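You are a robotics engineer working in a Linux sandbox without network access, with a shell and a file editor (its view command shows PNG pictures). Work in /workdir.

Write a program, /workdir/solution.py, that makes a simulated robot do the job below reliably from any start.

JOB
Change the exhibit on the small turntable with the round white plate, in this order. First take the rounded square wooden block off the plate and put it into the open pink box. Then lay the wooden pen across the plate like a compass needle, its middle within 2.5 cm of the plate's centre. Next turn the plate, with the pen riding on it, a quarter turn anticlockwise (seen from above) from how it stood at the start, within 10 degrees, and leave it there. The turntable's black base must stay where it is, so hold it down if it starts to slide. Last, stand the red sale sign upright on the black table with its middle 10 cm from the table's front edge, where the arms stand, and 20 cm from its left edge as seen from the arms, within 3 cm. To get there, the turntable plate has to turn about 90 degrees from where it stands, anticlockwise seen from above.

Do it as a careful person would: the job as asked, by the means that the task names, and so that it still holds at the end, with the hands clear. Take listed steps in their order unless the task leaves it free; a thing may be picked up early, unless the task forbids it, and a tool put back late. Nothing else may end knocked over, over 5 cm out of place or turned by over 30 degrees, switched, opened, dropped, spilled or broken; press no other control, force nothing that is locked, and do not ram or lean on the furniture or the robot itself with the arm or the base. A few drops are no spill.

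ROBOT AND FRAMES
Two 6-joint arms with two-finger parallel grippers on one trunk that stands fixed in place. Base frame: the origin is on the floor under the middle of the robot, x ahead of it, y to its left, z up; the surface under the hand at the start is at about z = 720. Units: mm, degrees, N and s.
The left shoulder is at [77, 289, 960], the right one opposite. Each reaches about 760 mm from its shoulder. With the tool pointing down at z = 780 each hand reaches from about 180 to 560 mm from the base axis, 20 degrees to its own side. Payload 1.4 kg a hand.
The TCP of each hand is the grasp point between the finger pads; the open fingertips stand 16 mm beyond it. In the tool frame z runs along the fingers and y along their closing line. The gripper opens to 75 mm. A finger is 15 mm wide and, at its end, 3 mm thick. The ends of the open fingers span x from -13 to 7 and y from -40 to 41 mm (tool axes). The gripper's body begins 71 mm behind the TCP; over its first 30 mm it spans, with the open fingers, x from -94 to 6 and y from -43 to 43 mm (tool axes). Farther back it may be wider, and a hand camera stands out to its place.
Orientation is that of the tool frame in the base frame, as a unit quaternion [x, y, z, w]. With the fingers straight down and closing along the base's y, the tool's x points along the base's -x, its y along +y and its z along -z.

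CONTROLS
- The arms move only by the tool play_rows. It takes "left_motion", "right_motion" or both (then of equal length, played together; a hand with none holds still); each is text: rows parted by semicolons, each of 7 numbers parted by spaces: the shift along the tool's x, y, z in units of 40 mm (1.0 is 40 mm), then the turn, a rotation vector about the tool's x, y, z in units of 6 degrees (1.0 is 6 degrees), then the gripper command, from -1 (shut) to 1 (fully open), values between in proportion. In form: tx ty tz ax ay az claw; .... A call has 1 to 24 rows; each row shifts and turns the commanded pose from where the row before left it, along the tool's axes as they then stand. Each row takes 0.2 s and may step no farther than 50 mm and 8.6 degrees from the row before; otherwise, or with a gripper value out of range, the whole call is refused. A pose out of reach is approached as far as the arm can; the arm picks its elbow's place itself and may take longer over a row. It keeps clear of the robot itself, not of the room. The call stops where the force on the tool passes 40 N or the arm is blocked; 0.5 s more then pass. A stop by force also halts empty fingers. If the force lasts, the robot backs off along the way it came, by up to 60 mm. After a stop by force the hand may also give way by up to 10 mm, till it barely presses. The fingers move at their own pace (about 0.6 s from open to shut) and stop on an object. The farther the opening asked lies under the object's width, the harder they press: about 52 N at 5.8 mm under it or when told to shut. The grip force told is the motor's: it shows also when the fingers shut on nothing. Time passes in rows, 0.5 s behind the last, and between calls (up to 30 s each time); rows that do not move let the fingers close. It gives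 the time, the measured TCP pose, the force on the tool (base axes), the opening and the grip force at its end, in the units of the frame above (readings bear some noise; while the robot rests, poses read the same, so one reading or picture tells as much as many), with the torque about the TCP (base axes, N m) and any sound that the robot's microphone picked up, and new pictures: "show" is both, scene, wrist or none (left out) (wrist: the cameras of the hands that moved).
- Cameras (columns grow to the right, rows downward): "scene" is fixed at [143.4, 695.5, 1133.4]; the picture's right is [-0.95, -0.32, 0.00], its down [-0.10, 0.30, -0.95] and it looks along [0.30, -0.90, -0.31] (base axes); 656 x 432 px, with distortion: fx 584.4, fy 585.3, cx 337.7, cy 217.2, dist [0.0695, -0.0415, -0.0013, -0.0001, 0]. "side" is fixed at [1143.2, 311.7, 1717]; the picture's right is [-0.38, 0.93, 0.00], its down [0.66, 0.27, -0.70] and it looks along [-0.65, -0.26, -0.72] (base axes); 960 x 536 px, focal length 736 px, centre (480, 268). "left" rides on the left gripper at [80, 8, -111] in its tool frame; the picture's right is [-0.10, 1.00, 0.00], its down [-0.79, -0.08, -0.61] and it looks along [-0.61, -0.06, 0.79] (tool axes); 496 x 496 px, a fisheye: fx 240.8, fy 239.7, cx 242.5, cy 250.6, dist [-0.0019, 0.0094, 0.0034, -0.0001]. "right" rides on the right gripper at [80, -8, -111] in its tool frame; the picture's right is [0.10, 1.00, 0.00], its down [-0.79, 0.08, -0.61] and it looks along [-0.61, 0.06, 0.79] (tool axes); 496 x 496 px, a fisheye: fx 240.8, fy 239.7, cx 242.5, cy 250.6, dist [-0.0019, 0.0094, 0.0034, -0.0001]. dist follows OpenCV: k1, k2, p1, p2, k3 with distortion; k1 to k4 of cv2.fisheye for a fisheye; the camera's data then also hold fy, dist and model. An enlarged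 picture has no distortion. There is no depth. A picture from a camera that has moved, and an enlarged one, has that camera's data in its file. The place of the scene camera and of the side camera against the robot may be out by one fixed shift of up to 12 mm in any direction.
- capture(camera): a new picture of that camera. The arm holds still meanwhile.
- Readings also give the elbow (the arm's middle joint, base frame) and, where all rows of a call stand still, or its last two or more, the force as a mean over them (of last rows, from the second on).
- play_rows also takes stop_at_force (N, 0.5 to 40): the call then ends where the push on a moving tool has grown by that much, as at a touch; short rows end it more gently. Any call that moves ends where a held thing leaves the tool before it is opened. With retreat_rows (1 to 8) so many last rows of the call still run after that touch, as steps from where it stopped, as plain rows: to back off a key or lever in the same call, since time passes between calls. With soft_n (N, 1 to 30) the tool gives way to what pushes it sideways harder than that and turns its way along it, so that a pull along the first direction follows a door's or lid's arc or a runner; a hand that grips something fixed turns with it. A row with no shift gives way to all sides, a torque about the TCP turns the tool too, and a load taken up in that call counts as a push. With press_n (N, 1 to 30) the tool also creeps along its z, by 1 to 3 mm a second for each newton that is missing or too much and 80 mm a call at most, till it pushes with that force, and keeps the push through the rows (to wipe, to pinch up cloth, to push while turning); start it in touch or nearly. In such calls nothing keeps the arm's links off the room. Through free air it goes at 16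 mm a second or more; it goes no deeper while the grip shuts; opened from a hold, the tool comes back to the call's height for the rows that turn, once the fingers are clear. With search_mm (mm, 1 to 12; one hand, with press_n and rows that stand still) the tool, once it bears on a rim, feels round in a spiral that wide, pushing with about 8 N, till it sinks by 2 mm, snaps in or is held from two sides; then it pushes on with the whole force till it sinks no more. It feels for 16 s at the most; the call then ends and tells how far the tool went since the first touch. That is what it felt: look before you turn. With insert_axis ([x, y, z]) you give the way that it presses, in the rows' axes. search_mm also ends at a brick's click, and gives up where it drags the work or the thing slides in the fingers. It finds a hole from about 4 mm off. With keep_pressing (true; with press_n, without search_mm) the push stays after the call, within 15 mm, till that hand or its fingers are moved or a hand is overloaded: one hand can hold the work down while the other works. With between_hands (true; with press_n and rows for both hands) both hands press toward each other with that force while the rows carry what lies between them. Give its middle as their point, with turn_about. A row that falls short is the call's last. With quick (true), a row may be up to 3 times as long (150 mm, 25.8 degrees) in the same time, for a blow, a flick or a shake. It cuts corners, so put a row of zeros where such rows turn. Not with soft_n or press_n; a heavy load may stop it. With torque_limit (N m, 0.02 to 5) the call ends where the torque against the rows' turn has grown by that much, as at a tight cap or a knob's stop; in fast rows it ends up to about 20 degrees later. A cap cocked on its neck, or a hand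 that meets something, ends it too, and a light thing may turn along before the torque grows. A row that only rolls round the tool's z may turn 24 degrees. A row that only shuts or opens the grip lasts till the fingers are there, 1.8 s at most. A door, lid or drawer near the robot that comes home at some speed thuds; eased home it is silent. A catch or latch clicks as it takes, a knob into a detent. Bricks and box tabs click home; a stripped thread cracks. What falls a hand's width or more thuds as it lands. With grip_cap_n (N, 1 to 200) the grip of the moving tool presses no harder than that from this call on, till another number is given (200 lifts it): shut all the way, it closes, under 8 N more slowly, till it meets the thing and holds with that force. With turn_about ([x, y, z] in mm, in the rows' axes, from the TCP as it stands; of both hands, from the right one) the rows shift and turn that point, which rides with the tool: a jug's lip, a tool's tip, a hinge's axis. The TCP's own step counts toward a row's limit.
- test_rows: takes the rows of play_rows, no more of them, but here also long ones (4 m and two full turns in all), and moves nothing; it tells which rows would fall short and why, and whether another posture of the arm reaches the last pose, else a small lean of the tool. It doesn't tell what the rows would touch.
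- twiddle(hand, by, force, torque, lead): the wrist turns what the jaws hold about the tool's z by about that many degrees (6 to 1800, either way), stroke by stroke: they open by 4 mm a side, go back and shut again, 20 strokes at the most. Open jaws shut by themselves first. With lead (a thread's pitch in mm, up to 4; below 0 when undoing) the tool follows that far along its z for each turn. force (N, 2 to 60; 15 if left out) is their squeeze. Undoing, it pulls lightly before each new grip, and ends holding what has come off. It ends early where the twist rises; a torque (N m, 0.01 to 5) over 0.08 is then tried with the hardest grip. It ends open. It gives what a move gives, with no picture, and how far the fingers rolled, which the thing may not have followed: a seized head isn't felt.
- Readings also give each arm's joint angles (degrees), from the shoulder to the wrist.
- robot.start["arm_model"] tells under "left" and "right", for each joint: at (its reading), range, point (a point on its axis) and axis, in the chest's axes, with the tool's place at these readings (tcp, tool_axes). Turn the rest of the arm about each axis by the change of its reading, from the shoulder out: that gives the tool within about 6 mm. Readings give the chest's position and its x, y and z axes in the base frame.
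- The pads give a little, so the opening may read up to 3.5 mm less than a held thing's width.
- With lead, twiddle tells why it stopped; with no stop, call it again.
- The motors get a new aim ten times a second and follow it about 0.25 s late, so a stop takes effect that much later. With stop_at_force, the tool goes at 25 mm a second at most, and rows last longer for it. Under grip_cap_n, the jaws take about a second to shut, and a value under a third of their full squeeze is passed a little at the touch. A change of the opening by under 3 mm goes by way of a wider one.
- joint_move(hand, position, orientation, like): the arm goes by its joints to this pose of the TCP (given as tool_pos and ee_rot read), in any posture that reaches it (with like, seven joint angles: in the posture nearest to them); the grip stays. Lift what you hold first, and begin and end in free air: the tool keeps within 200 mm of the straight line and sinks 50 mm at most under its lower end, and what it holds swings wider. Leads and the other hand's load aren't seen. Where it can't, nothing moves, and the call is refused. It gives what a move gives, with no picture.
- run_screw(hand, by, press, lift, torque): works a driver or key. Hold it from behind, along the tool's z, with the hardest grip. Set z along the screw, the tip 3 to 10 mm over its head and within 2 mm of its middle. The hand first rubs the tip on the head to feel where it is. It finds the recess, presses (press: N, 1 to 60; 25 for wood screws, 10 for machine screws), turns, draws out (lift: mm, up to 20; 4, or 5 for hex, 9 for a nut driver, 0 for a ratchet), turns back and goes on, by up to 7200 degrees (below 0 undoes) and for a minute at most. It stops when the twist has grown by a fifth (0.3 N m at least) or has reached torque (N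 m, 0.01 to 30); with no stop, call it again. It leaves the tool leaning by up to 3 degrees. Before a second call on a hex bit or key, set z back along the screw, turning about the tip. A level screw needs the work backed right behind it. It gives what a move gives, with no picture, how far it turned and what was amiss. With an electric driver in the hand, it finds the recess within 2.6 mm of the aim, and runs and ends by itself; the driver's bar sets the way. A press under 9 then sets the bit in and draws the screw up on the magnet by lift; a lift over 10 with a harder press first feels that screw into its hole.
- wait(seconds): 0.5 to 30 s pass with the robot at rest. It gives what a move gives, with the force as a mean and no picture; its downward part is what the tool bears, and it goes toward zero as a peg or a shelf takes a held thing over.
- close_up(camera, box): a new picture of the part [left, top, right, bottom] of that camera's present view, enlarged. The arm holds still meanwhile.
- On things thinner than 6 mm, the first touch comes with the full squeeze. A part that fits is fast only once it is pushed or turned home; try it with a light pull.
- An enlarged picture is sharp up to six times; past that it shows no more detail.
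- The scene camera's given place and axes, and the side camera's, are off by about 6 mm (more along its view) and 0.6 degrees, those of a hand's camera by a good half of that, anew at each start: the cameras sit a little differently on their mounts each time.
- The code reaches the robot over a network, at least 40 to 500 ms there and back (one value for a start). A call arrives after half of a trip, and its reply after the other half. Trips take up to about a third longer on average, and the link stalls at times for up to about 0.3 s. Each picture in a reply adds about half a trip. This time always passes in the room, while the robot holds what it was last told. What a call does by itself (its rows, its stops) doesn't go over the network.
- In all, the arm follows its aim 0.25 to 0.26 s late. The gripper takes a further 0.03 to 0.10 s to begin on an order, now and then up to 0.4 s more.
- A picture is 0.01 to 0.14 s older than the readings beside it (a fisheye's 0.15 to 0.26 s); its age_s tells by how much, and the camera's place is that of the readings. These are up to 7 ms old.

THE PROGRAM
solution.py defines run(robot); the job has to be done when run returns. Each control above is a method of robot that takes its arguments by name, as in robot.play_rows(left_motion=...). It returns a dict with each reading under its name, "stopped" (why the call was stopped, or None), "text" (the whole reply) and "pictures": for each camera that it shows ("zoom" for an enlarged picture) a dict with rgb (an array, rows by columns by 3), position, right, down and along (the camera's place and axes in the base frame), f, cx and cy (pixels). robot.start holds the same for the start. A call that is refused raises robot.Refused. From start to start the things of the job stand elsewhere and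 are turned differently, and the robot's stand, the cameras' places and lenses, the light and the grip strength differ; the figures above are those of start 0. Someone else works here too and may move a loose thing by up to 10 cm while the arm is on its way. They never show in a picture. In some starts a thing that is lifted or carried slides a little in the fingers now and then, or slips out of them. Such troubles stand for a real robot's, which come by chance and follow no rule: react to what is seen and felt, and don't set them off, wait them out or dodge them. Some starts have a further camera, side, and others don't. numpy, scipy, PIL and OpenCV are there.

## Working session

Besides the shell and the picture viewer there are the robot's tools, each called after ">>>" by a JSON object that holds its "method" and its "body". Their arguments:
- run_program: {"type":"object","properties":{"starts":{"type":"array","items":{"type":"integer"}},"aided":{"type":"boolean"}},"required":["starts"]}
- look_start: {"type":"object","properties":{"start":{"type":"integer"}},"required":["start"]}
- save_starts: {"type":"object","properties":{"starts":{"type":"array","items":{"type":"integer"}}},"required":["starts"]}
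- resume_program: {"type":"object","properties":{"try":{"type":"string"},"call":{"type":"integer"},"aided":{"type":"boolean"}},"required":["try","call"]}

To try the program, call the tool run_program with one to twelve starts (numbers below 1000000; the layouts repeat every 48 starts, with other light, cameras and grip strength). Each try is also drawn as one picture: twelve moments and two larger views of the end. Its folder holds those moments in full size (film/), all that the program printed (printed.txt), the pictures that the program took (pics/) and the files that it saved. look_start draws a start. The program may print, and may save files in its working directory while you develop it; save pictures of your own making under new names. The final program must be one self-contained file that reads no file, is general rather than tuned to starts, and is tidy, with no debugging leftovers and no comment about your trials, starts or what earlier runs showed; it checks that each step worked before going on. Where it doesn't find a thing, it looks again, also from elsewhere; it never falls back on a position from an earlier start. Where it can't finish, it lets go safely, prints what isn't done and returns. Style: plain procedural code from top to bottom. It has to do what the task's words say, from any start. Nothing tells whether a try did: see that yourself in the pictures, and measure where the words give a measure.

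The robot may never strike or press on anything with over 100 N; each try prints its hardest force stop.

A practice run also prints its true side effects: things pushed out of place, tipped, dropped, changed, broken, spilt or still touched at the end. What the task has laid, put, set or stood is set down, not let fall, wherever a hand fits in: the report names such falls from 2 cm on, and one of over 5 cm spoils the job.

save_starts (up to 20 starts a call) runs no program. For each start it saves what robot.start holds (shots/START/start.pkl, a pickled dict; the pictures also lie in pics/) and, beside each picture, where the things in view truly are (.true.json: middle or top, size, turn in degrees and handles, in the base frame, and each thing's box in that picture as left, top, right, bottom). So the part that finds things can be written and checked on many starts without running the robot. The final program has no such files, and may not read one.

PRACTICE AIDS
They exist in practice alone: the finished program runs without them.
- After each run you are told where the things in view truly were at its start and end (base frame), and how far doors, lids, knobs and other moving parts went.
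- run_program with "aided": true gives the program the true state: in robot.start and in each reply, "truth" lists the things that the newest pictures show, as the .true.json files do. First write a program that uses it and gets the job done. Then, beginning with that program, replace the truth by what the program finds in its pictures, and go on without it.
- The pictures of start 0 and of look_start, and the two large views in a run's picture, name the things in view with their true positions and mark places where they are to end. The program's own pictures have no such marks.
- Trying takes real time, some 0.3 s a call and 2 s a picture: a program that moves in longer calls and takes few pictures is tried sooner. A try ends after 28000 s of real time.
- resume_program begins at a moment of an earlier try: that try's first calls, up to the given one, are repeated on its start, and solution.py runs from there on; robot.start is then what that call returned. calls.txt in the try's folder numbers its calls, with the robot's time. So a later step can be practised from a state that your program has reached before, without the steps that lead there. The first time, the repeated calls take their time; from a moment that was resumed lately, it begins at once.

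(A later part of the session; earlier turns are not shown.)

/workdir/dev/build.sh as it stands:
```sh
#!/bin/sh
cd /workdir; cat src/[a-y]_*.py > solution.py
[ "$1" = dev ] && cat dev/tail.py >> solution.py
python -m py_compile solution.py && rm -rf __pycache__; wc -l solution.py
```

```bash
cd /workdir && cat src/b_see.py
```

```text
# ---------------------------------------------------------------- pictures

def finger_points(gap, side):
    """The corners of a finger in the tool frame."""
    inner = gap / 2
    return np.array([(6, inner, 16), (-8, inner + 3, 16), (6, inner + 25, -55), (6, inner, -55),
                     (-50, inner + 10, -27), (-94, inner, -45), (-94, inner + 15, -58)]) * [1, side, 1]


def woodiness(red, green, blue):
    """How much like wood a colour is, allowing for its paling where the picture is overexposed."""
    warmth = np.minimum((red - blue) / 2, 1.5 * (green - blue) + 8) * np.interp(green, (225, 255), (1, 2.5))
    return np.clip(warmth, 0, np.maximum(3 * (red - green) + 20, 0)) / 25


def new_view(picture, tool, gap, level, white=(1, 1, 1)):
    """A picture of a hand's camera.  level is the hand's true height, roll and pitch less those that it reads, and
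    white the camera's colour cast."""
    camera = np.eye(4)
    camera[:3] = np.array([picture[key] for key in ("right", "down", "along", "position")], float).T
    red, green, blue = np.moveaxis(cv2.GaussianBlur(picture["rgb"].astype(np.float32), (0, 0), 0.7), 2, 0)
    least, most = np.minimum(np.minimum(red, green), blue), np.maximum(np.maximum(red, green), blue)
    colours = {
        "pale": np.maximum(2 * least - most, 0) / 150,
        "wood": woodiness(red / white[0], green, blue / white[2]),
        "red": np.maximum(red - np.maximum(green, blue) - np.abs(green - blue + 0.12 * (red - green)) - 4, 0) / 55,
        "deep red": (red - 1.4 * green - 0.2 * blue) / 72,
        "pink": np.minimum(red - green, 3 * (blue - green) + 20) / 30,
        "grey": green / 100,
        "creases": np.hypot(*np.gradient(np.log(green + blue + 40))) * 25,
    }
    view = SimpleNamespace(picture=picture, tool=tool, mount=inverse(tool) @ camera, colours=colours,
                           level=np.array(level, float), doubt=np.diag([5.0, 3.0, 3.0]) ** 2)
    view.free = np.zeros(red.shape, np.uint8)
    view.free[3:-3, 3:-3] = 1
    if picture.get("model") == "fisheye":
        rows, columns = np.indices(red.shape)
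        view.free[np.hypot(columns - picture["cx"], rows - picture["cy"]) > 1.05 * picture["f"]] = 0
    for corners in finger_points(gap, 1), finger_points(gap, -1), lattice((6, -94), (-70, 70), (-58, -100)):
        hide(view, inverse(view.mount), ((corners[:, None] + corners) / 2).reshape(-1, 3))
    colours["floor"] = np.clip((against_table(view, (green - red) / (green + red + 20)) - 0.01) / 0.045, 0, 1)
    colours["no floor"] = 1 - colours["floor"]
    colours["table"] = -0.8 * colours["floor"] - 0.8 * np.clip(against_table(view, np.log(green + 10)), -0.5, 1.3)
    return view


def against_table(view, image):
    """An image less what it mostly shows on the table in front of the robot."""
    spots = pixels(view, to_camera(view), lattice(range(280, 600, 15), range(-300, 300, 15), [TABLE_Z]))
    return image - np.median(np.r_[sampled(image, spots[in_sight(view, spots)]), image.mean()])


def hide(view, seen_as, points):
    """Take the part of the picture that these points span out of account."""
    hull = cv2.convexHull(np.clip(pixels(view, seen_as, points), -5000, 5000).astype(np.int32))
    cv2.fillConvexPoly(view.free, hull, 0)
    cv2.polylines(view.free, [hull], True, 0, int(view.picture["f"] / 16))


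def to_camera(view, level=None):
    return inverse(levelled(view.tool, view.level if level is None else level) @ view.mount)


def pixels(view, seen_as, points):
    """Where points lie in the picture; seen_as takes them into the camera's frame."""
    picture = view.picture
    x, y, z = np.moveaxis(carried(seen_as, points), -1, 0)
    if picture.get("model") == "fisheye":
        off_axis = np.hypot(x, y) + 1e-9
        angle = np.arctan2(off_axis, z)
        scale = angle * np.polyval(np.r_[picture["dist"][::-1], 1], np.minimum(angle, 1.5) ** 2) / off_axis
    else:
        scale = 1 / np.maximum(z, 1e-3)
    return np.stack([picture["f"] * x * scale + picture["cx"],
                     picture.get("fy", picture["f"]) * y * scale + picture["cy"]], axis=-1)


def sampled(image, spots, order=1):
    return map_coordinates(image, [spots[..., 1], spots[..., 0]], order=order, mode="nearest")


def in_sight(view, spots):
    return sampled(view.free, spots, order=0) > 0


def outline(parts, eye):
    """Points round the outline of convex parts as seen from the eye, and the outline's direction at each."""
    along = unit(parts[0].mean(axis=0) - eye)
    side = unit(np.cross(along, (0.31, 0.93, 0.17)))
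    axes = np.array([side, np.cross(along, side)]).T

    def flat(points):
        return (1000 * (points - eye) @ axes / np.maximum((points - eye) @ along, 1)[:, None]).astype(np.float32)

    hulls = [part[cv2.convexHull(flat(part), returnPoints=False)[:, 0]] for part in parts]
    points, directions = [], []
    for hull in hulls:
        edges = np.roll(hull, -1, axis=0) - hull
        lengths = np.linalg.norm(edges, axis=1)
        ends = np.cumsum(lengths)
        marks = np.arange(1.5, ends[-1], max(3.0, ends[-1] / 150))
        edge = np.searchsorted(ends, marks)
        round_it = hull[edge] + edges[edge] * (1 - (ends[edge] - marks) / lengths[edge])[:, None]
        others = [flat(other) for other in hulls if other is not hull]
        bare = [all(cv2.pointPolygonTest(other, (float(u), float(v)), True) < -4 for other in others)
                for u, v in flat(round_it)]
        points.append(round_it[bare])
        directions.append(unit(edges[edge])[bare])
    return np.vstack(points), np.vstack(directions)


def edges_near(view, thing, seen_as, reach):
    """For the outline's points that are in sight: the outward normal in the picture, the nearest place within reach
    where the thing's colour ends, and by how much it drops there."""
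    points, directions = outline(thing.parts, inverse(seen_as)[:3, 3])
    spots = pixels(view, seen_as, points)
    tangents = unit(pixels(view, seen_as, points + directions) - spots)
    normals = np.c_[tangents[:, 1], -tangents[:, 0]]
    real = np.ones(len(points), bool) if thing is not TABLE else np.abs(points[:, :2]).min(axis=1) < 0.1
    usable = real & in_sight(view, spots)
    points, spots, normals = points[usable], spots[usable], normals[usable]
    steps = np.arange(-reach - 3, reach + 3.1, 0.5)
    profiles = sampled(view.colours[thing.colour], spots[:, None] + normals[:, None] * steps[:, None])
    drops = -8 * gaussian_filter1d(profiles, 1.5, axis=1, order=1)
    best = 6 + np.argmax((np.minimum(drops, 0.6 + 0.2 * drops) / (1 + (steps / reach) ** 2))[:, 6:-6], axis=1)
    before, peak, after = (drops[np.arange(len(best)), best + i] for i in (-1, 0, 1))
    offsets = steps[best] + 0.25 * np.clip((before - after) / np.minimum(before - 2 * peak + after, -1e-6), -2, 2)
    return SimpleNamespace(points=points, normals=normals, offsets=offsets, spots=spots + normals * offsets[:, None],
                           drops=peak, share=usable.sum() / max(real.sum(), 1))


def fit(view, thing, pose, freedom, reaches=(14, 10, 7, 5, 3, 3)):
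    """Fit a thing's outline to the picture, together with the hand's level.  freedom is how far the thing may be from
    the pose, along and about its length, its side and the upright."""
    prior = np.zeros((9, 9))
    prior[:6, :6] = np.diag(1 / (np.array(freedom, float) + 1e-3) ** 2)
    prior[6:, 6:] = np.linalg.inv(view.doubt)
    zoom = np.sqrt(view.picture["f"] / 240)

    axes = frame(pose[:3, 3], yaw_of(pose))
    lying = inverse(axes) @ pose

    def seen_as(change):
        return to_camera(view, view.level + change[6:]) @ axes @ twist(change[:6]) @ lying

    change, firmness = np.zeros(9), prior
    for reach in np.round(np.array(reaches) * zoom):
        edges = edges_near(view, thing, seen_as(change), reach)
        clear = edges.drops > 0.2
        if clear.sum() < 8:
            break

        def misses(trial):
            return ((pixels(view, seen_as(trial), edges.points) - edges.spots) * edges.normals).sum(axis=1)[clear]

        miss = misses(change)
        slopes = np.array([misses(change + 0.01 * axis) - miss for axis in np.eye(9)]).T / 0.01
        step = np.zeros(9)
        for tolerance in reach * np.array([1.0, 0.6, 0.4, 0.3]):
            weights = 1 / (1 + ((miss + slopes @ step) / tolerance) ** 2) ** 2 / (2.0 * zoom) ** 2
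            firmness = slopes.T @ (slopes * weights[:, None]) + prior
            step = -np.linalg.solve(firmness, slopes.T @ (weights * miss) + prior @ change)
        change = change + step
    edges = edges_near(view, thing, seen_as(change), np.round(4 * zoom))
    matches = np.clip(edges.drops / 0.3, 0, 1) * np.exp(-(edges.offsets / (2 * zoom)) ** 2)
    shown = min(1, edges.share / (0.9 if thing is TABLE else 0.4))
    quality = matches.sum() / max(len(matches), 20) * shown - 0.005 * change @ prior @ change
    return SimpleNamespace(pose=axes @ twist(change[:6]) @ lying, level=view.level + change[6:],
                           quality=quality * colour_proof(view, thing, seen_as(change), edges),
                           doubt=np.linalg.inv(firmness)[6:, 6:] + np.diag([1.5, 0.3, 0.3]) ** 2)


def colour_proof(view, thing, seen_as, edges):
    """How far the colours that tell a thing from others of its shape show where a fit puts them, from 0 to 1."""
    def share(colour, points):
        return np.mean(sampled(view.colours[colour], pixels(view, seen_as, points)) > 0.5)

    if thing is BOX and len(edges.spots):
        pink = sampled(view.colours["pink"], edges.spots[:, None] + edges.normals[:, None] * np.arange(5)[:, None])
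        return min(1, 2 * np.mean(pink.max(axis=1) > 0.5))
    if thing is SIGN:
        return min(1, 3 * share("deep red", thing.inside))
    if thing is TABLE:
        return np.prod([min(1, 1.6 * share("floor", points)) for points in BEYOND_THE_TABLE])
    return 1.0


def in_the_box(places, spots):
    return (np.abs(carried(inverse(places["box"]), spots)[..., :2]) < (92, 52)).all(axis=-1)


def ground(places, thing, spots):
    """The height at which the thing would stand at these spots."""
    heights = np.full(spots.shape[:-1], PLATE_Z if thing is PLATE else TABLE_Z)
    if thing is BLOCK or thing is PEN:
        if "plate" in places:
            heights[np.linalg.norm(spots[..., :2] - places["plate"][:2, 3], axis=-1) < PLATE_RADIUS] = PLATE_Z
        if "box" in places:
            heights[in_the_box(places, spots)] = BOX_FLOOR_Z
    return heights


def standing(places, thing, pose):
    """The level footprint under a thing."""
    place = footprint(thing, pose)[:3, 3]
    return frame((*place[:2], ground(places, thing, place)), yaw_of(pose))


def likely_poses(view, places, thing, count=3):
    """The upright poses on a coarse grid where the picture looks most like the thing."""
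    image = np.clip(view.colours["no floor" if thing is TABLE else thing.colour], 0, 1)
    seen_as = to_camera(view)
    grid = np.stack(np.meshgrid(np.arange(176.0, 880, 7), np.arange(-640.0, 640, 7), [0.0]), axis=-1)[:, :, 0]
    grid[..., 2] = ground(places, thing, grid)
    spots = pixels(view, seen_as, grid + thing.inside.mean(axis=0))
    coloured = (sampled(image, spots) > 0.4) & in_sight(view, spots)
    grid = grid[cv2.dilate(coloured.astype(np.uint8), np.ones((9, 9), np.uint8)) > 0]
    scores = np.zeros((len(grid), len(thing.yaws)))
    for column, yaw in enumerate(thing.yaws):
        for points, sign in (thing.inside, 1), (thing.outside, -1):
            spots = pixels(view, seen_as, grid[:, None] + carried(frame(yaw=yaw), points))
            free = in_sight(view, spots)
            unseen = 0.25 * (~free).sum(axis=1)
            shown = (sampled(image, spots, order=0) * free).sum(axis=1)
            scores[:, column] += sign * (shown + 0.5 * unseen) / (free.sum(axis=1) + unseen)
    poses = []
    while len(poses) < count and len(grid) and scores.max() > 0.25:
        row, column = np.unravel_index(np.argmax(scores), scores.shape)
        poses.append(frame(grid[row], thing.yaws[column]))
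        scores[np.linalg.norm(grid - grid[row], axis=1) < 30] = 0
    return poses


def tab_showing(view, thing, found):
    """How plainly the edges of a thing's grip tab show where this fit puts them, from 0 to 1."""
    seen_as = to_camera(view, found.level) @ found.pose
    spots = pixels(view, seen_as, outline(thing.parts[-1:], inverse(seen_as)[:3, 3])[0])
    creases = cv2.dilate(view.colours["creases"], np.ones((3, 3), np.uint8))
    return np.mean(np.where(in_sight(view, spots), np.minimum(sampled(creases, spots), 1), 0.5))


def unlikeliness(view, places, thing, pose):
    """What a fit's quality loses where the thing would be seen from too far or too flatly to tell, where it wouldn't
    rest on what is under it, where the plate would have jumped, or where it may be a thing that looks like it."""
    sight = (view.tool @ view.mount)[:3, 3] - carried(pose, thing.inside.mean(axis=0))
    loss = max(0, np.linalg.norm(sight) - 580) / 250
    if thing is not SIGN and unit(sight)[2] < (0.35 if thing is BOX else 0.2):
        loss += 0.4
    if abs(footprint(thing, pose)[2, 3] - standing(places, thing, pose)[2, 3]) > 10:
        loss += 0.15
    if thing is PLATE and "plate" in places:
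        loss += apart(pose, places["plate"]) / 500
    for mistaken, twin, reach in (PEN, "box", 130), (BLOCK, "pen", 70):
        if thing is mistaken and twin in places and apart(pose, places[twin]) < reach:
            loss += 0.25
    return loss


def spot(view, places, thing):
    """Whether the view shows the thing.  If it does, the thing's place and the hand's level are brought up to date."""
    def fits(poses):
        fitted = [fit(view, thing, pose @ frame(yaw=turn) @ lie.pose, thing.freedom)
                  for pose in poses for turn in thing.turns for lie in thing.rests]
        for one in fitted:
            one.quality -= unlikeliness(view, places, thing, one.pose)
        return fitted

    found = fits([standing(places, thing, places[thing.name])] if thing.name in places else [])
    if not any(one.quality > 0.85 for one in found):
        found += fits(likely_poses(view, places, thing))
    if found and max(one.quality for one in found) < 0.95:
        first = standing(places, thing, max(found, key=lambda one: one.quality).pose)
        shifts = (-12, 0, 12) if thing is PEN or thing is SIGN else [0]
        found += fits([first @ frame((shift, 0, 0)) for shift in shifts])
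    found = [one for one in found if one.quality > thing.enough]
    if not found:
        return False
    if len(thing.turns) > 1:
        for one in found:
            one.quality += 0.5 * tab_showing(view, thing, one)
    best = max(found, key=lambda one: one.quality)
    places[thing.name], view.level, view.doubt = best.pose, best.level, best.doubt
    return True


def lying_at(places, thing, place):
    """About where the middle of the block or the pen is, if it lies at this place."""
    return np.r_[place[:2], ground(places, thing, place) + 22]


def middle_of_wood(view, places, thing, place):
    """The middle of the chief patch of wood round a place, taken at the place's height, or None.  The other wooden
    thing doesn't count."""
    points = place + lattice(range(-210, 211, 3), range(-210, 211, 3), [0]).reshape(141, 141, 3)
    spots = pixels(view, to_camera(view), points)
    wood = (sampled(view.colours["wood"], spots) > 0.6) & in_sight(view, spots)
    other = PEN if thing is BLOCK else BLOCK
    for point in carried(places[other.name], other.bulk) if other.name in places else []:
        wood &= np.linalg.norm(points[..., :2] - point[:2], axis=-1) > 35
    patches = label(wood)[0]
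    nearness = np.exp(-((points - place) ** 2).sum(axis=-1) / 130 ** 2)
    sizes = np.bincount(patches.ravel(), nearness.ravel(), minlength=2)[1:]
    return points[patches == 1 + np.argmax(sizes)].mean(axis=0) if sizes.max() > 35 else None


def fit_to_all(views, thing, poses, leeway):
    """Fit a thing to one view after the other.  They share how it is turned, but each has its own place for it, since
    the hand's errors change with its pose.  The tab counts where it should show, and no part may be in the table."""
    fitted, qualities = [], []
    for view, pose in zip(views, poses):
        start = np.c_[(fitted or poses)[-1][:, :3], pose[:, 3]]
        found = fit(view, thing, start, (15, 15, 15, leeway, leeway, leeway), np.linspace(3 + leeway / 2, 3, 3))
        found.quality -= np.clip((TABLE_Z - 8 - lowest(thing, found.pose)) / 40, 0, 0.3)
        if inverse(to_camera(view) @ found.pose)[2, 3] > 60:
            found.quality += 0.5 * (tab_showing(view, thing, found) - 0.7)
        fitted.append(found.pose)
        qualities.append(found.quality)
    return SimpleNamespace(poses=fitted, pose=fitted[np.argmax(qualities)], quality=np.mean(qualities))


def fit_any_way(views, thing, middles):
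    """The best fit of a thing that may lean or lie any way round, from its middle in each view."""
    to_foot = frame(-thing.parts[0].mean(axis=0))
    guesses = [[frame(middle, yaw, *lean) @ to_foot for middle in middles]
               for yaw in range(0, 360, 20) for lean in thing.leans]
    for leeway, count in (20, 50), (14, 25), (5, 25), (2, 1):
        found = sorted((fit_to_all(views, thing, poses, leeway) for poses in guesses), key=lambda one: -one.quality)
        guesses = [one.poses for one in found[:count]]
    return found[0]


def colour_cast(view, places):
    """The colour of the white plate in the picture, against its green."""
    spots = pixels(view, to_camera(view) @ places["plate"], PLATE.inside)
    columns, rows = spots[in_sight(view, spots)].astype(int).T
    colour = np.median(view.picture["rgb"][rows, columns], axis=0)
    return np.clip(colour / colour[1], 0.85, 1.15)
```

```bash
cd /workdir && ls runs/040_start207 && grep -n -i -E "sign|setback" runs/040_start207/trace.txt | head -60; cat dev/build_drop.sh
```

```text
calls.txt
film
film.png
log.pkl
pics
printed.txt
solution.py
trace.txt
12:    sign q0.00 NOT FOUND  TRUE [704.0, -64.0, 805.0] yaw -90.0 tilt 0 
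17:    sign q0.97 at [706.6 -64.7 720. ] yaw 90 tilt 0  TRUE [704.0, -64.0, 805.0] yaw -90.0 tilt 0 
99:66 LOOK stand_the_sign>transfer>find>locate
101:    sign q0.99 at [704.2 -71.1 720. ] yaw 91 tilt 0  TRUE [704.0, -64.0, 805.0] yaw -90.0 tilt 0 
103:68-69 l stand_the_sign>transfer>pick_up>advance>advance>move 7 [562 -24 900] y-41 p54 err [ 0.1  0.2 -1.4] 0.1 gap 75.0 F [-7  4  0]
104:70 LOOK stand_the_sign>transfer>pick_up
106:    sign q0.98 at [703.9 -72.4 720. ] yaw 91 tilt 0  TRUE [704.0, -64.0, 805.0] yaw -90.0 tilt 0 
108:71-71 l stand_the_sign>transfer>pick_up>advance>advance>move 5 [652  -6 905] y-39 p75 err [-0.3  0.2  1.6] 0.3 gap 75.0 F [-6  2  0]
109:72 LOOK stand_the_sign>transfer>pick_up
111:    sign q0.97 at [701.7 -70.1 720. ] yaw 91 tilt 0  TRUE [704.0, -64.0, 805.0] yaw -90.0 tilt 0 
113:73-74 l stand_the_sign>transfer>pick_up>move 2 [665 -16 880] y-39 p75 err [-0.5  0.  -1.2] 0.2 gap 75.0 F [1 1 2]
114:75-75 l stand_the_sign>transfer>pick_up>move 1 [706 -49 856] y-39 p75 err [ 0.1 -0.1 -0.4] 0.2 gap 75.0 F [-9  4  2]
115:76-76 l stand_the_sign>transfer>pick_up>move 1 [694 -64 856] y-39 p75 err [ 1.5  1.  -0.3] 0.4 gap 6.5 F [ 6 -3 -1]
116:78-79 l stand_the_sign>transfer>pick_up>move 1 [696 -63 878] y-38 p75 err [-1.3  0.8 -5.6] 1.2 gap 5.5 F [ 6 -3 -4]
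117:80 LOOK stand_the_sign>transfer>carry
121:81-82 l stand_the_sign>transfer>carry>advance>advance>move 7 [606  34 872] y-52 p74 err [0.4 1.  1.3] 0.4 gap 5.5 F [ 4 -2 -4]
122:83 LOOK stand_the_sign>transfer>carry
126:84-85 l stand_the_sign>transfer>carry>advance>advance>move 7 [497 111 873] y-59 p74 err [1.2 0.9 2.6] 0.5 gap 5.5 F [-1 -1 -4]
127:86 LOOK stand_the_sign>transfer>carry
132:87-88 l stand_the_sign>transfer>carry>advance>advance>move 8 [383 185 876] y-74 p75 err [ 77.7 -44.1  13.2] 10.1 gap 0.0 F [ 3 -1 -3]
133:## setback: dropped
136:92 LOOK stand_the_sign>transfer>find>locate
138:    sign q0.76 at [506.6  47.8 720. ] yaw 129 tilt 0  TRUE [575.0, -9.0, 769.0] yaw -59.0 tilt 84 
140:93-94 l stand_the_sign>transfer>pick_up>advance>advance>move 7 [368 180 974] y-22 p16 err [-1.9  0.7 -1.6] 0.4 gap 75.0 F [ 5 -2  2]
141:95 LOOK stand_the_sign>transfer>pick_up
143:    sign q0.79 at [525.7   3.6 720. ] yaw 122 tilt 0  TRUE [575.0, -9.0, 769.0] yaw -59.0 tilt 84 
145:96-97 l stand_the_sign>transfer>pick_up>advance>advance>move 7 [410  58 961] y-45 p21 err [-1.8  0.3 -1.1] 0.2 gap 75.0 F [ 4 -2  1]
146:98 LOOK stand_the_sign>transfer>pick_up
148:    sign q0.57 NOT FOUND  TRUE [575.0, -9.0, 769.0] yaw -59.0 tilt 84 
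150:99-100 l stand_the_sign>transfer>pick_up>advance>advance>move 4 [435 -12 954] y-58 p25 err [ 2.1 -1.6 -0.4] 0.2 gap 75.0 F [-5  3 -2]
151:101 LOOK stand_the_sign>transfer>pick_up
153:    sign q0.49 NOT FOUND  TRUE [575.0, -9.0, 769.0] yaw -59.0 tilt 84 
155:102 LOOK stand_the_sign>transfer>pick_up>locate
157:    sign q0.50 NOT FOUND  TRUE [575.0, -9.0, 769.0] yaw -59.0 tilt 84 
159:103-103 l stand_the_sign>transfer>pick_up>locate>travel>move 1 [335 220 980] y0 p3 err [-2.6  1.1 -0.3] 0.4 gap 75.0 F [ 4 -1  1]
160:104 LOOK stand_the_sign>transfer>pick_up>locate
162:    sign q0.00 NOT FOUND  TRUE [575.0, -9.0, 769.0] yaw -59.0 tilt 84 
164:105-105 l stand_the_sign>transfer>pick_up>locate>travel>move 1 [380 150 990] y0 p50 err [ 0.8 -0.5  0.8] 0.3 gap 75.0 F [ 3 -1  1]
165:106 LOOK stand_the_sign>transfer>pick_up>locate
167:    sign q0.57 NOT FOUND  TRUE [575.0, -9.0, 769.0] yaw -59.0 tilt 84 
169:107-107 l stand_the_sign>transfer>pick_up>locate>travel>move 1 [340  90 985] y-20 p8 err [ 0.3  1.1 -1.6] 0.2 gap 75.0 F [-3  2  0]
170:108 LOOK stand_the_sign>transfer>pick_up>locate
172:    sign q0.81 at [559.7 -49.6 720. ] yaw 151 tilt 0  TRUE [575.0, -9.0, 769.0] yaw -59.0 tilt 84 
174:109-109 l stand_the_sign>transfer>pick_up>advance>advance>move 7 [416 -19 961] y-25 p27 err [ 1.5  0.2 -0.3] 0.3 gap 75.0 F [-4  4 -1]
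175:110 LOOK stand_the_sign>transfer>pick_up
177:    sign q0.44 NOT FOUND  TRUE [575.0, -9.0, 769.0] yaw -59.0 tilt 84 
179:111-112 l stand_the_sign>transfer>pick_up>advance>advance>move 5 [471 -98 943] y-29 p40 err [-1.   2.  -3.3] 0.2 gap 75.0 F [ 4 -5  0]
180:113 LOOK stand_the_sign>transfer>pick_up
182:    sign q0.29 NOT FOUND  TRUE [575.0, -9.0, 769.0] yaw -59.0 tilt 84 
184:114 LOOK stand_the_sign>transfer>pick_up>locate
186:    sign q0.30 NOT FOUND  TRUE [575.0, -9.0, 769.0] yaw -59.0 tilt 84 
188:115-115 l stand_the_sign>transfer>pick_up>locate>travel>move 1 [335 220 980] y0 p3 err [-0.7  0.   2.3] 0.2 gap 75.0 F [ 2 -1  0]
189:116 LOOK stand_the_sign>transfer>pick_up>locate
191:    sign q-0.00 NOT FOUND  TRUE [575.0, -9.0, 769.0] yaw -59.0 tilt 84 
193:117-117 l stand_the_sign>transfer>pick_up>locate>travel>move 1 [380 150 990] y0 p50 err [-0.2 -0.2  1.3] 0.4 gap 75.0 F [ 2 -1  0]
194:118 LOOK stand_the_sign>transfer>pick_up>locate
196:    sign q0.57 NOT FOUND  TRUE [575.0, -9.0, 769.0] yaw -59.0 tilt 84 
198:119-119 l stand_the_sign>transfer>pick_up>locate>travel>move 1 [340  90 985] y-20 p8 err [ 1.  -0.1 -0.5] 0.2 gap 75.0 F [-3  2 -1]
199:120 LOOK stand_the_sign>transfer>pick_up>locate
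201:    sign q0.81 at [560.2 -47.8 720. ] yaw 152 tilt 0  TRUE [575.0, -9.0, 769.0] yaw -59.0 tilt 84 
#!/bin/sh
cd /workdir; dev/build.sh dev
case $1 in
block) S="'lay_the_pen turn_the_plate stand_the_sign check_the_exhibit'";;
pen) S="'turn_the_plate stand_the_sign check_the_exhibit'";;
sign) S="'turn_the_plate check_the_exhibit'";;
esac
echo "DROP, SPAN, SKIP = '$1', ($2, $3), $S.split()" >> solution.py; cat dev/tail_drop.py >> solution.py
```

```bash
cd /workdir && sed -n 108,140p runs/040_start207/trace.txt; cat dev/tail_drop.py; cat runs/040_start207/printed.txt | tail -20
```

```text
71-71 l stand_the_sign>transfer>pick_up>advance>advance>move 5 [652  -6 905] y-39 p75 err [-0.3  0.2  1.6] 0.3 gap 75.0 F [-6  2  0]
72 LOOK stand_the_sign>transfer>pick_up
    plate q0.00 NOT FOUND  TRUE [430.0, -50.0, 758.0] yaw None tilt None -0.0
    sign q0.97 at [701.7 -70.1 720. ] yaw 91 tilt 0  TRUE [704.0, -64.0, 805.0] yaw -90.0 tilt 0 
    level [-18.8   2.4   3.2]
73-74 l stand_the_sign>transfer>pick_up>move 2 [665 -16 880] y-39 p75 err [-0.5  0.  -1.2] 0.2 gap 75.0 F [1 1 2]
75-75 l stand_the_sign>transfer>pick_up>move 1 [706 -49 856] y-39 p75 err [ 0.1 -0.1 -0.4] 0.2 gap 75.0 F [-9  4  2]
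76-76 l stand_the_sign>transfer>pick_up>move 1 [694 -64 856] y-39 p75 err [ 1.5  1.  -0.3] 0.4 gap 6.5 F [ 6 -3 -1]
78-79 l stand_the_sign>transfer>pick_up>move 1 [696 -63 878] y-38 p75 err [-1.3  0.8 -5.6] 1.2 gap 5.5 F [ 6 -3 -4]
80 LOOK stand_the_sign>transfer>carry
    held q0.22/0.70 [715.1 -76.4 740.9] yaw 141 tilt 1 change [-0.8 -4.1  5.1 -0.  -0.  -0.4] TRUE ([727.0, -72.0, 819.0], -39.0, 1)
    plate q0.00 NOT FOUND  TRUE [430.0, -50.0, 758.0] yaw None tilt None -0.0
    level [-18.8   2.4   3.2]
81-82 l stand_the_sign>transfer>carry>advance>advance>move 7 [606  34 872] y-52 p74 err [0.4 1.  1.3] 0.4 gap 5.5 F [ 4 -2 -4]
83 LOOK stand_the_sign>transfer>carry
    held q0.43/0.50 [624.   16.1 742.6] yaw 128 tilt 1 change [ 0.  0.  0.  0.  0. -0.] TRUE ([632.0, 14.0, 827.0], -52.0, 1)
    plate q0.56 NOT FOUND  TRUE [430.0, -50.0, 758.0] yaw None tilt None -0.0
    level [-18.8   2.4   3.2]
84-85 l stand_the_sign>transfer>carry>advance>advance>move 7 [497 111 873] y-59 p74 err [1.2 0.9 2.6] 0.5 gap 5.5 F [-1 -1 -4]
86 LOOK stand_the_sign>transfer>carry
    held q0.63/0.78 [515.1  89.9 746. ] yaw 121 tilt 1 change [-0.4  0.2  0.8  0.  -0.   0.1] TRUE ([520.0, 85.0, 835.0], -59.0, 1)
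    plate q0.82 at [429.6 -50.  762. ] yaw 0 tilt 0  TRUE [430.0, -50.0, 758.0] yaw None tilt None -0.0
    level [-13.6   1.2   2.6]
## DROPPED at 243 ([575.0, -9.0, 769.0], -59.0, 84)
87-88 l stand_the_sign>transfer>carry>advance>advance>move 8 [383 185 876] y-74 p75 err [ 77.7 -44.1  13.2] 10.1 gap 0.0 F [ 3 -1 -3]
## setback: dropped
90-90 l clear_hands>let_go>move 1 [456 150 961] y-65 p78 err [ 0.9 -0.   1.7] 0.4 gap 75.0 F [ 0 -2 -2]
91-91 l clear_hands>park>travel>move 1 [320 310 980] y0 p15 err [1.7 1.6 0.4] 0.5 gap 75.0 F [-3 -1 -2]
92 LOOK stand_the_sign>transfer>find>locate
    plate q0.94 at [432.7 -38.9 762. ] yaw 0 tilt 0  TRUE [430.0, -50.0, 758.0] yaw None tilt None -0.0
    sign q0.76 at [506.6  47.8 720. ] yaw 129 tilt 0  TRUE [575.0, -9.0, 769.0] yaw -59.0 tilt 84 
    level [-7.3 -0.8  2.2]
93-94 l stand_the_sign>transfer>pick_up>advance>advance>move 7 [368 180 974] y-22 p16 err [-1.9  0.7 -1.6] 0.4 gap 75.0 F [ 5 -2  2]

_play, _advance, _D = play, advance, {}
def advance(robot, places, arm, goal, leg):
    if arm.load and arm.load.name == DROP and 'done' not in _D and 'at' not in _D:
        _u = np.random.default_rng().uniform(*SPAN); _D['at'] = _u * apart(goal, hand_of(arm)) if _u > 0 else max(apart(goal, hand_of(arm)) + _u, -20); _D['from'] = arm.tool.copy()
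    _advance(robot, places, arm, goal, leg)
def play(robot, arm, steps, openings):
    if 'at' in _D and 'done' not in _D:
        p = arm.tool
        for k, s in enumerate(steps):
            p = p @ twist(s)
            if apart(p, _D['from']) > _D['at'] + 25:
                _D['done'] = 1; n = min(len(steps), k + 3); rows = list(steps[:n]); op = [0] * k + [16] * (n - k)
                try: _play(robot, arm, rows, op)
                except Setback: pass
                _play(robot, arm, np.zeros((3, 6)), [0] * 3)
                t = [t for t in _LOG[-1][2].get('truth', []) if _NAMES.get(t['name']) == DROP and 'centre' in t]
                print('DROPPED at', round(_D['at']), t and (t[0]['centre'], t[0]['yaw'], t[0]['tilt']))
                raise Setback('dropped')
    _play(robot, arm, steps, openings)
def _skip(*a, **k): pass
for _n in SKIP: globals()[_n] = _skip
DROPPED at 243 ([575.0, -9.0, 769.0], -59.0, 84)
setback: dropped
setback: the sign doesn't stay in one place
setback: the sign doesn't stay in one place
setback: the sign doesn't stay in one place
setback: the sign doesn't stay in one place
setback: the sign doesn't stay in one place
not done: stand the sign,  skip
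calls 515 pictures 232 cpu 157
```

View /workdir/runs/040_start207/film.png

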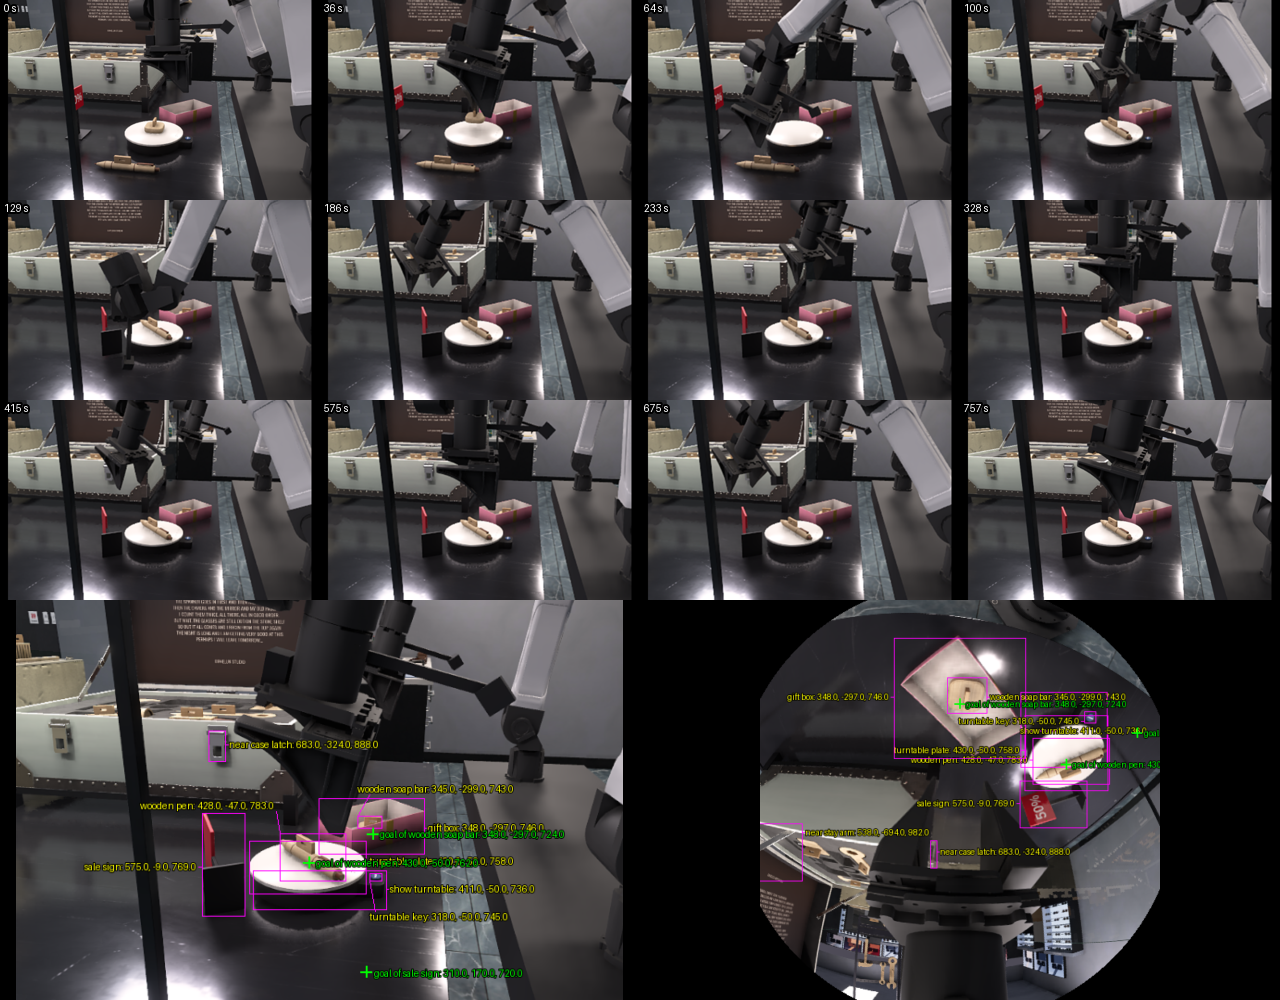

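```bash
cd /workdir && dev/build.sh && awk 'length>120' solution.py | wc -l && grep -n -E "open\(|truth|pickle|import os|print\(" solution.py; python -m pyflakes solution.py 2>&1 | head; cp solution.py dev/final_v3.py; md5sum solution.py
```

```text
1363 solution.py
0
147:def footprint(thing, pose):
424:    place = footprint(thing, pose)[:3, 3]
468:    if abs(footprint(thing, pose)[2, 3] - standing(places, thing, pose)[2, 3]) > 10:
935:    point = carried(footprint(thing, pose), lie.grip)
1122:    pose = footprint(thing, places[thing.name])
1234:    plate.pen_off = np.inf if pen_yaw is None else apart(footprint(PEN, places["pen"]), places["plate"])
1350:            print("setback:", setback)
1363:    print("not done: " + ", ".join(step.__name__.replace("_", " ") for step in steps) if steps else "done")
python3.13: No module named pyflakes
d04e2a69f6a3a592be9e8ba8e504198f  solution.py
```

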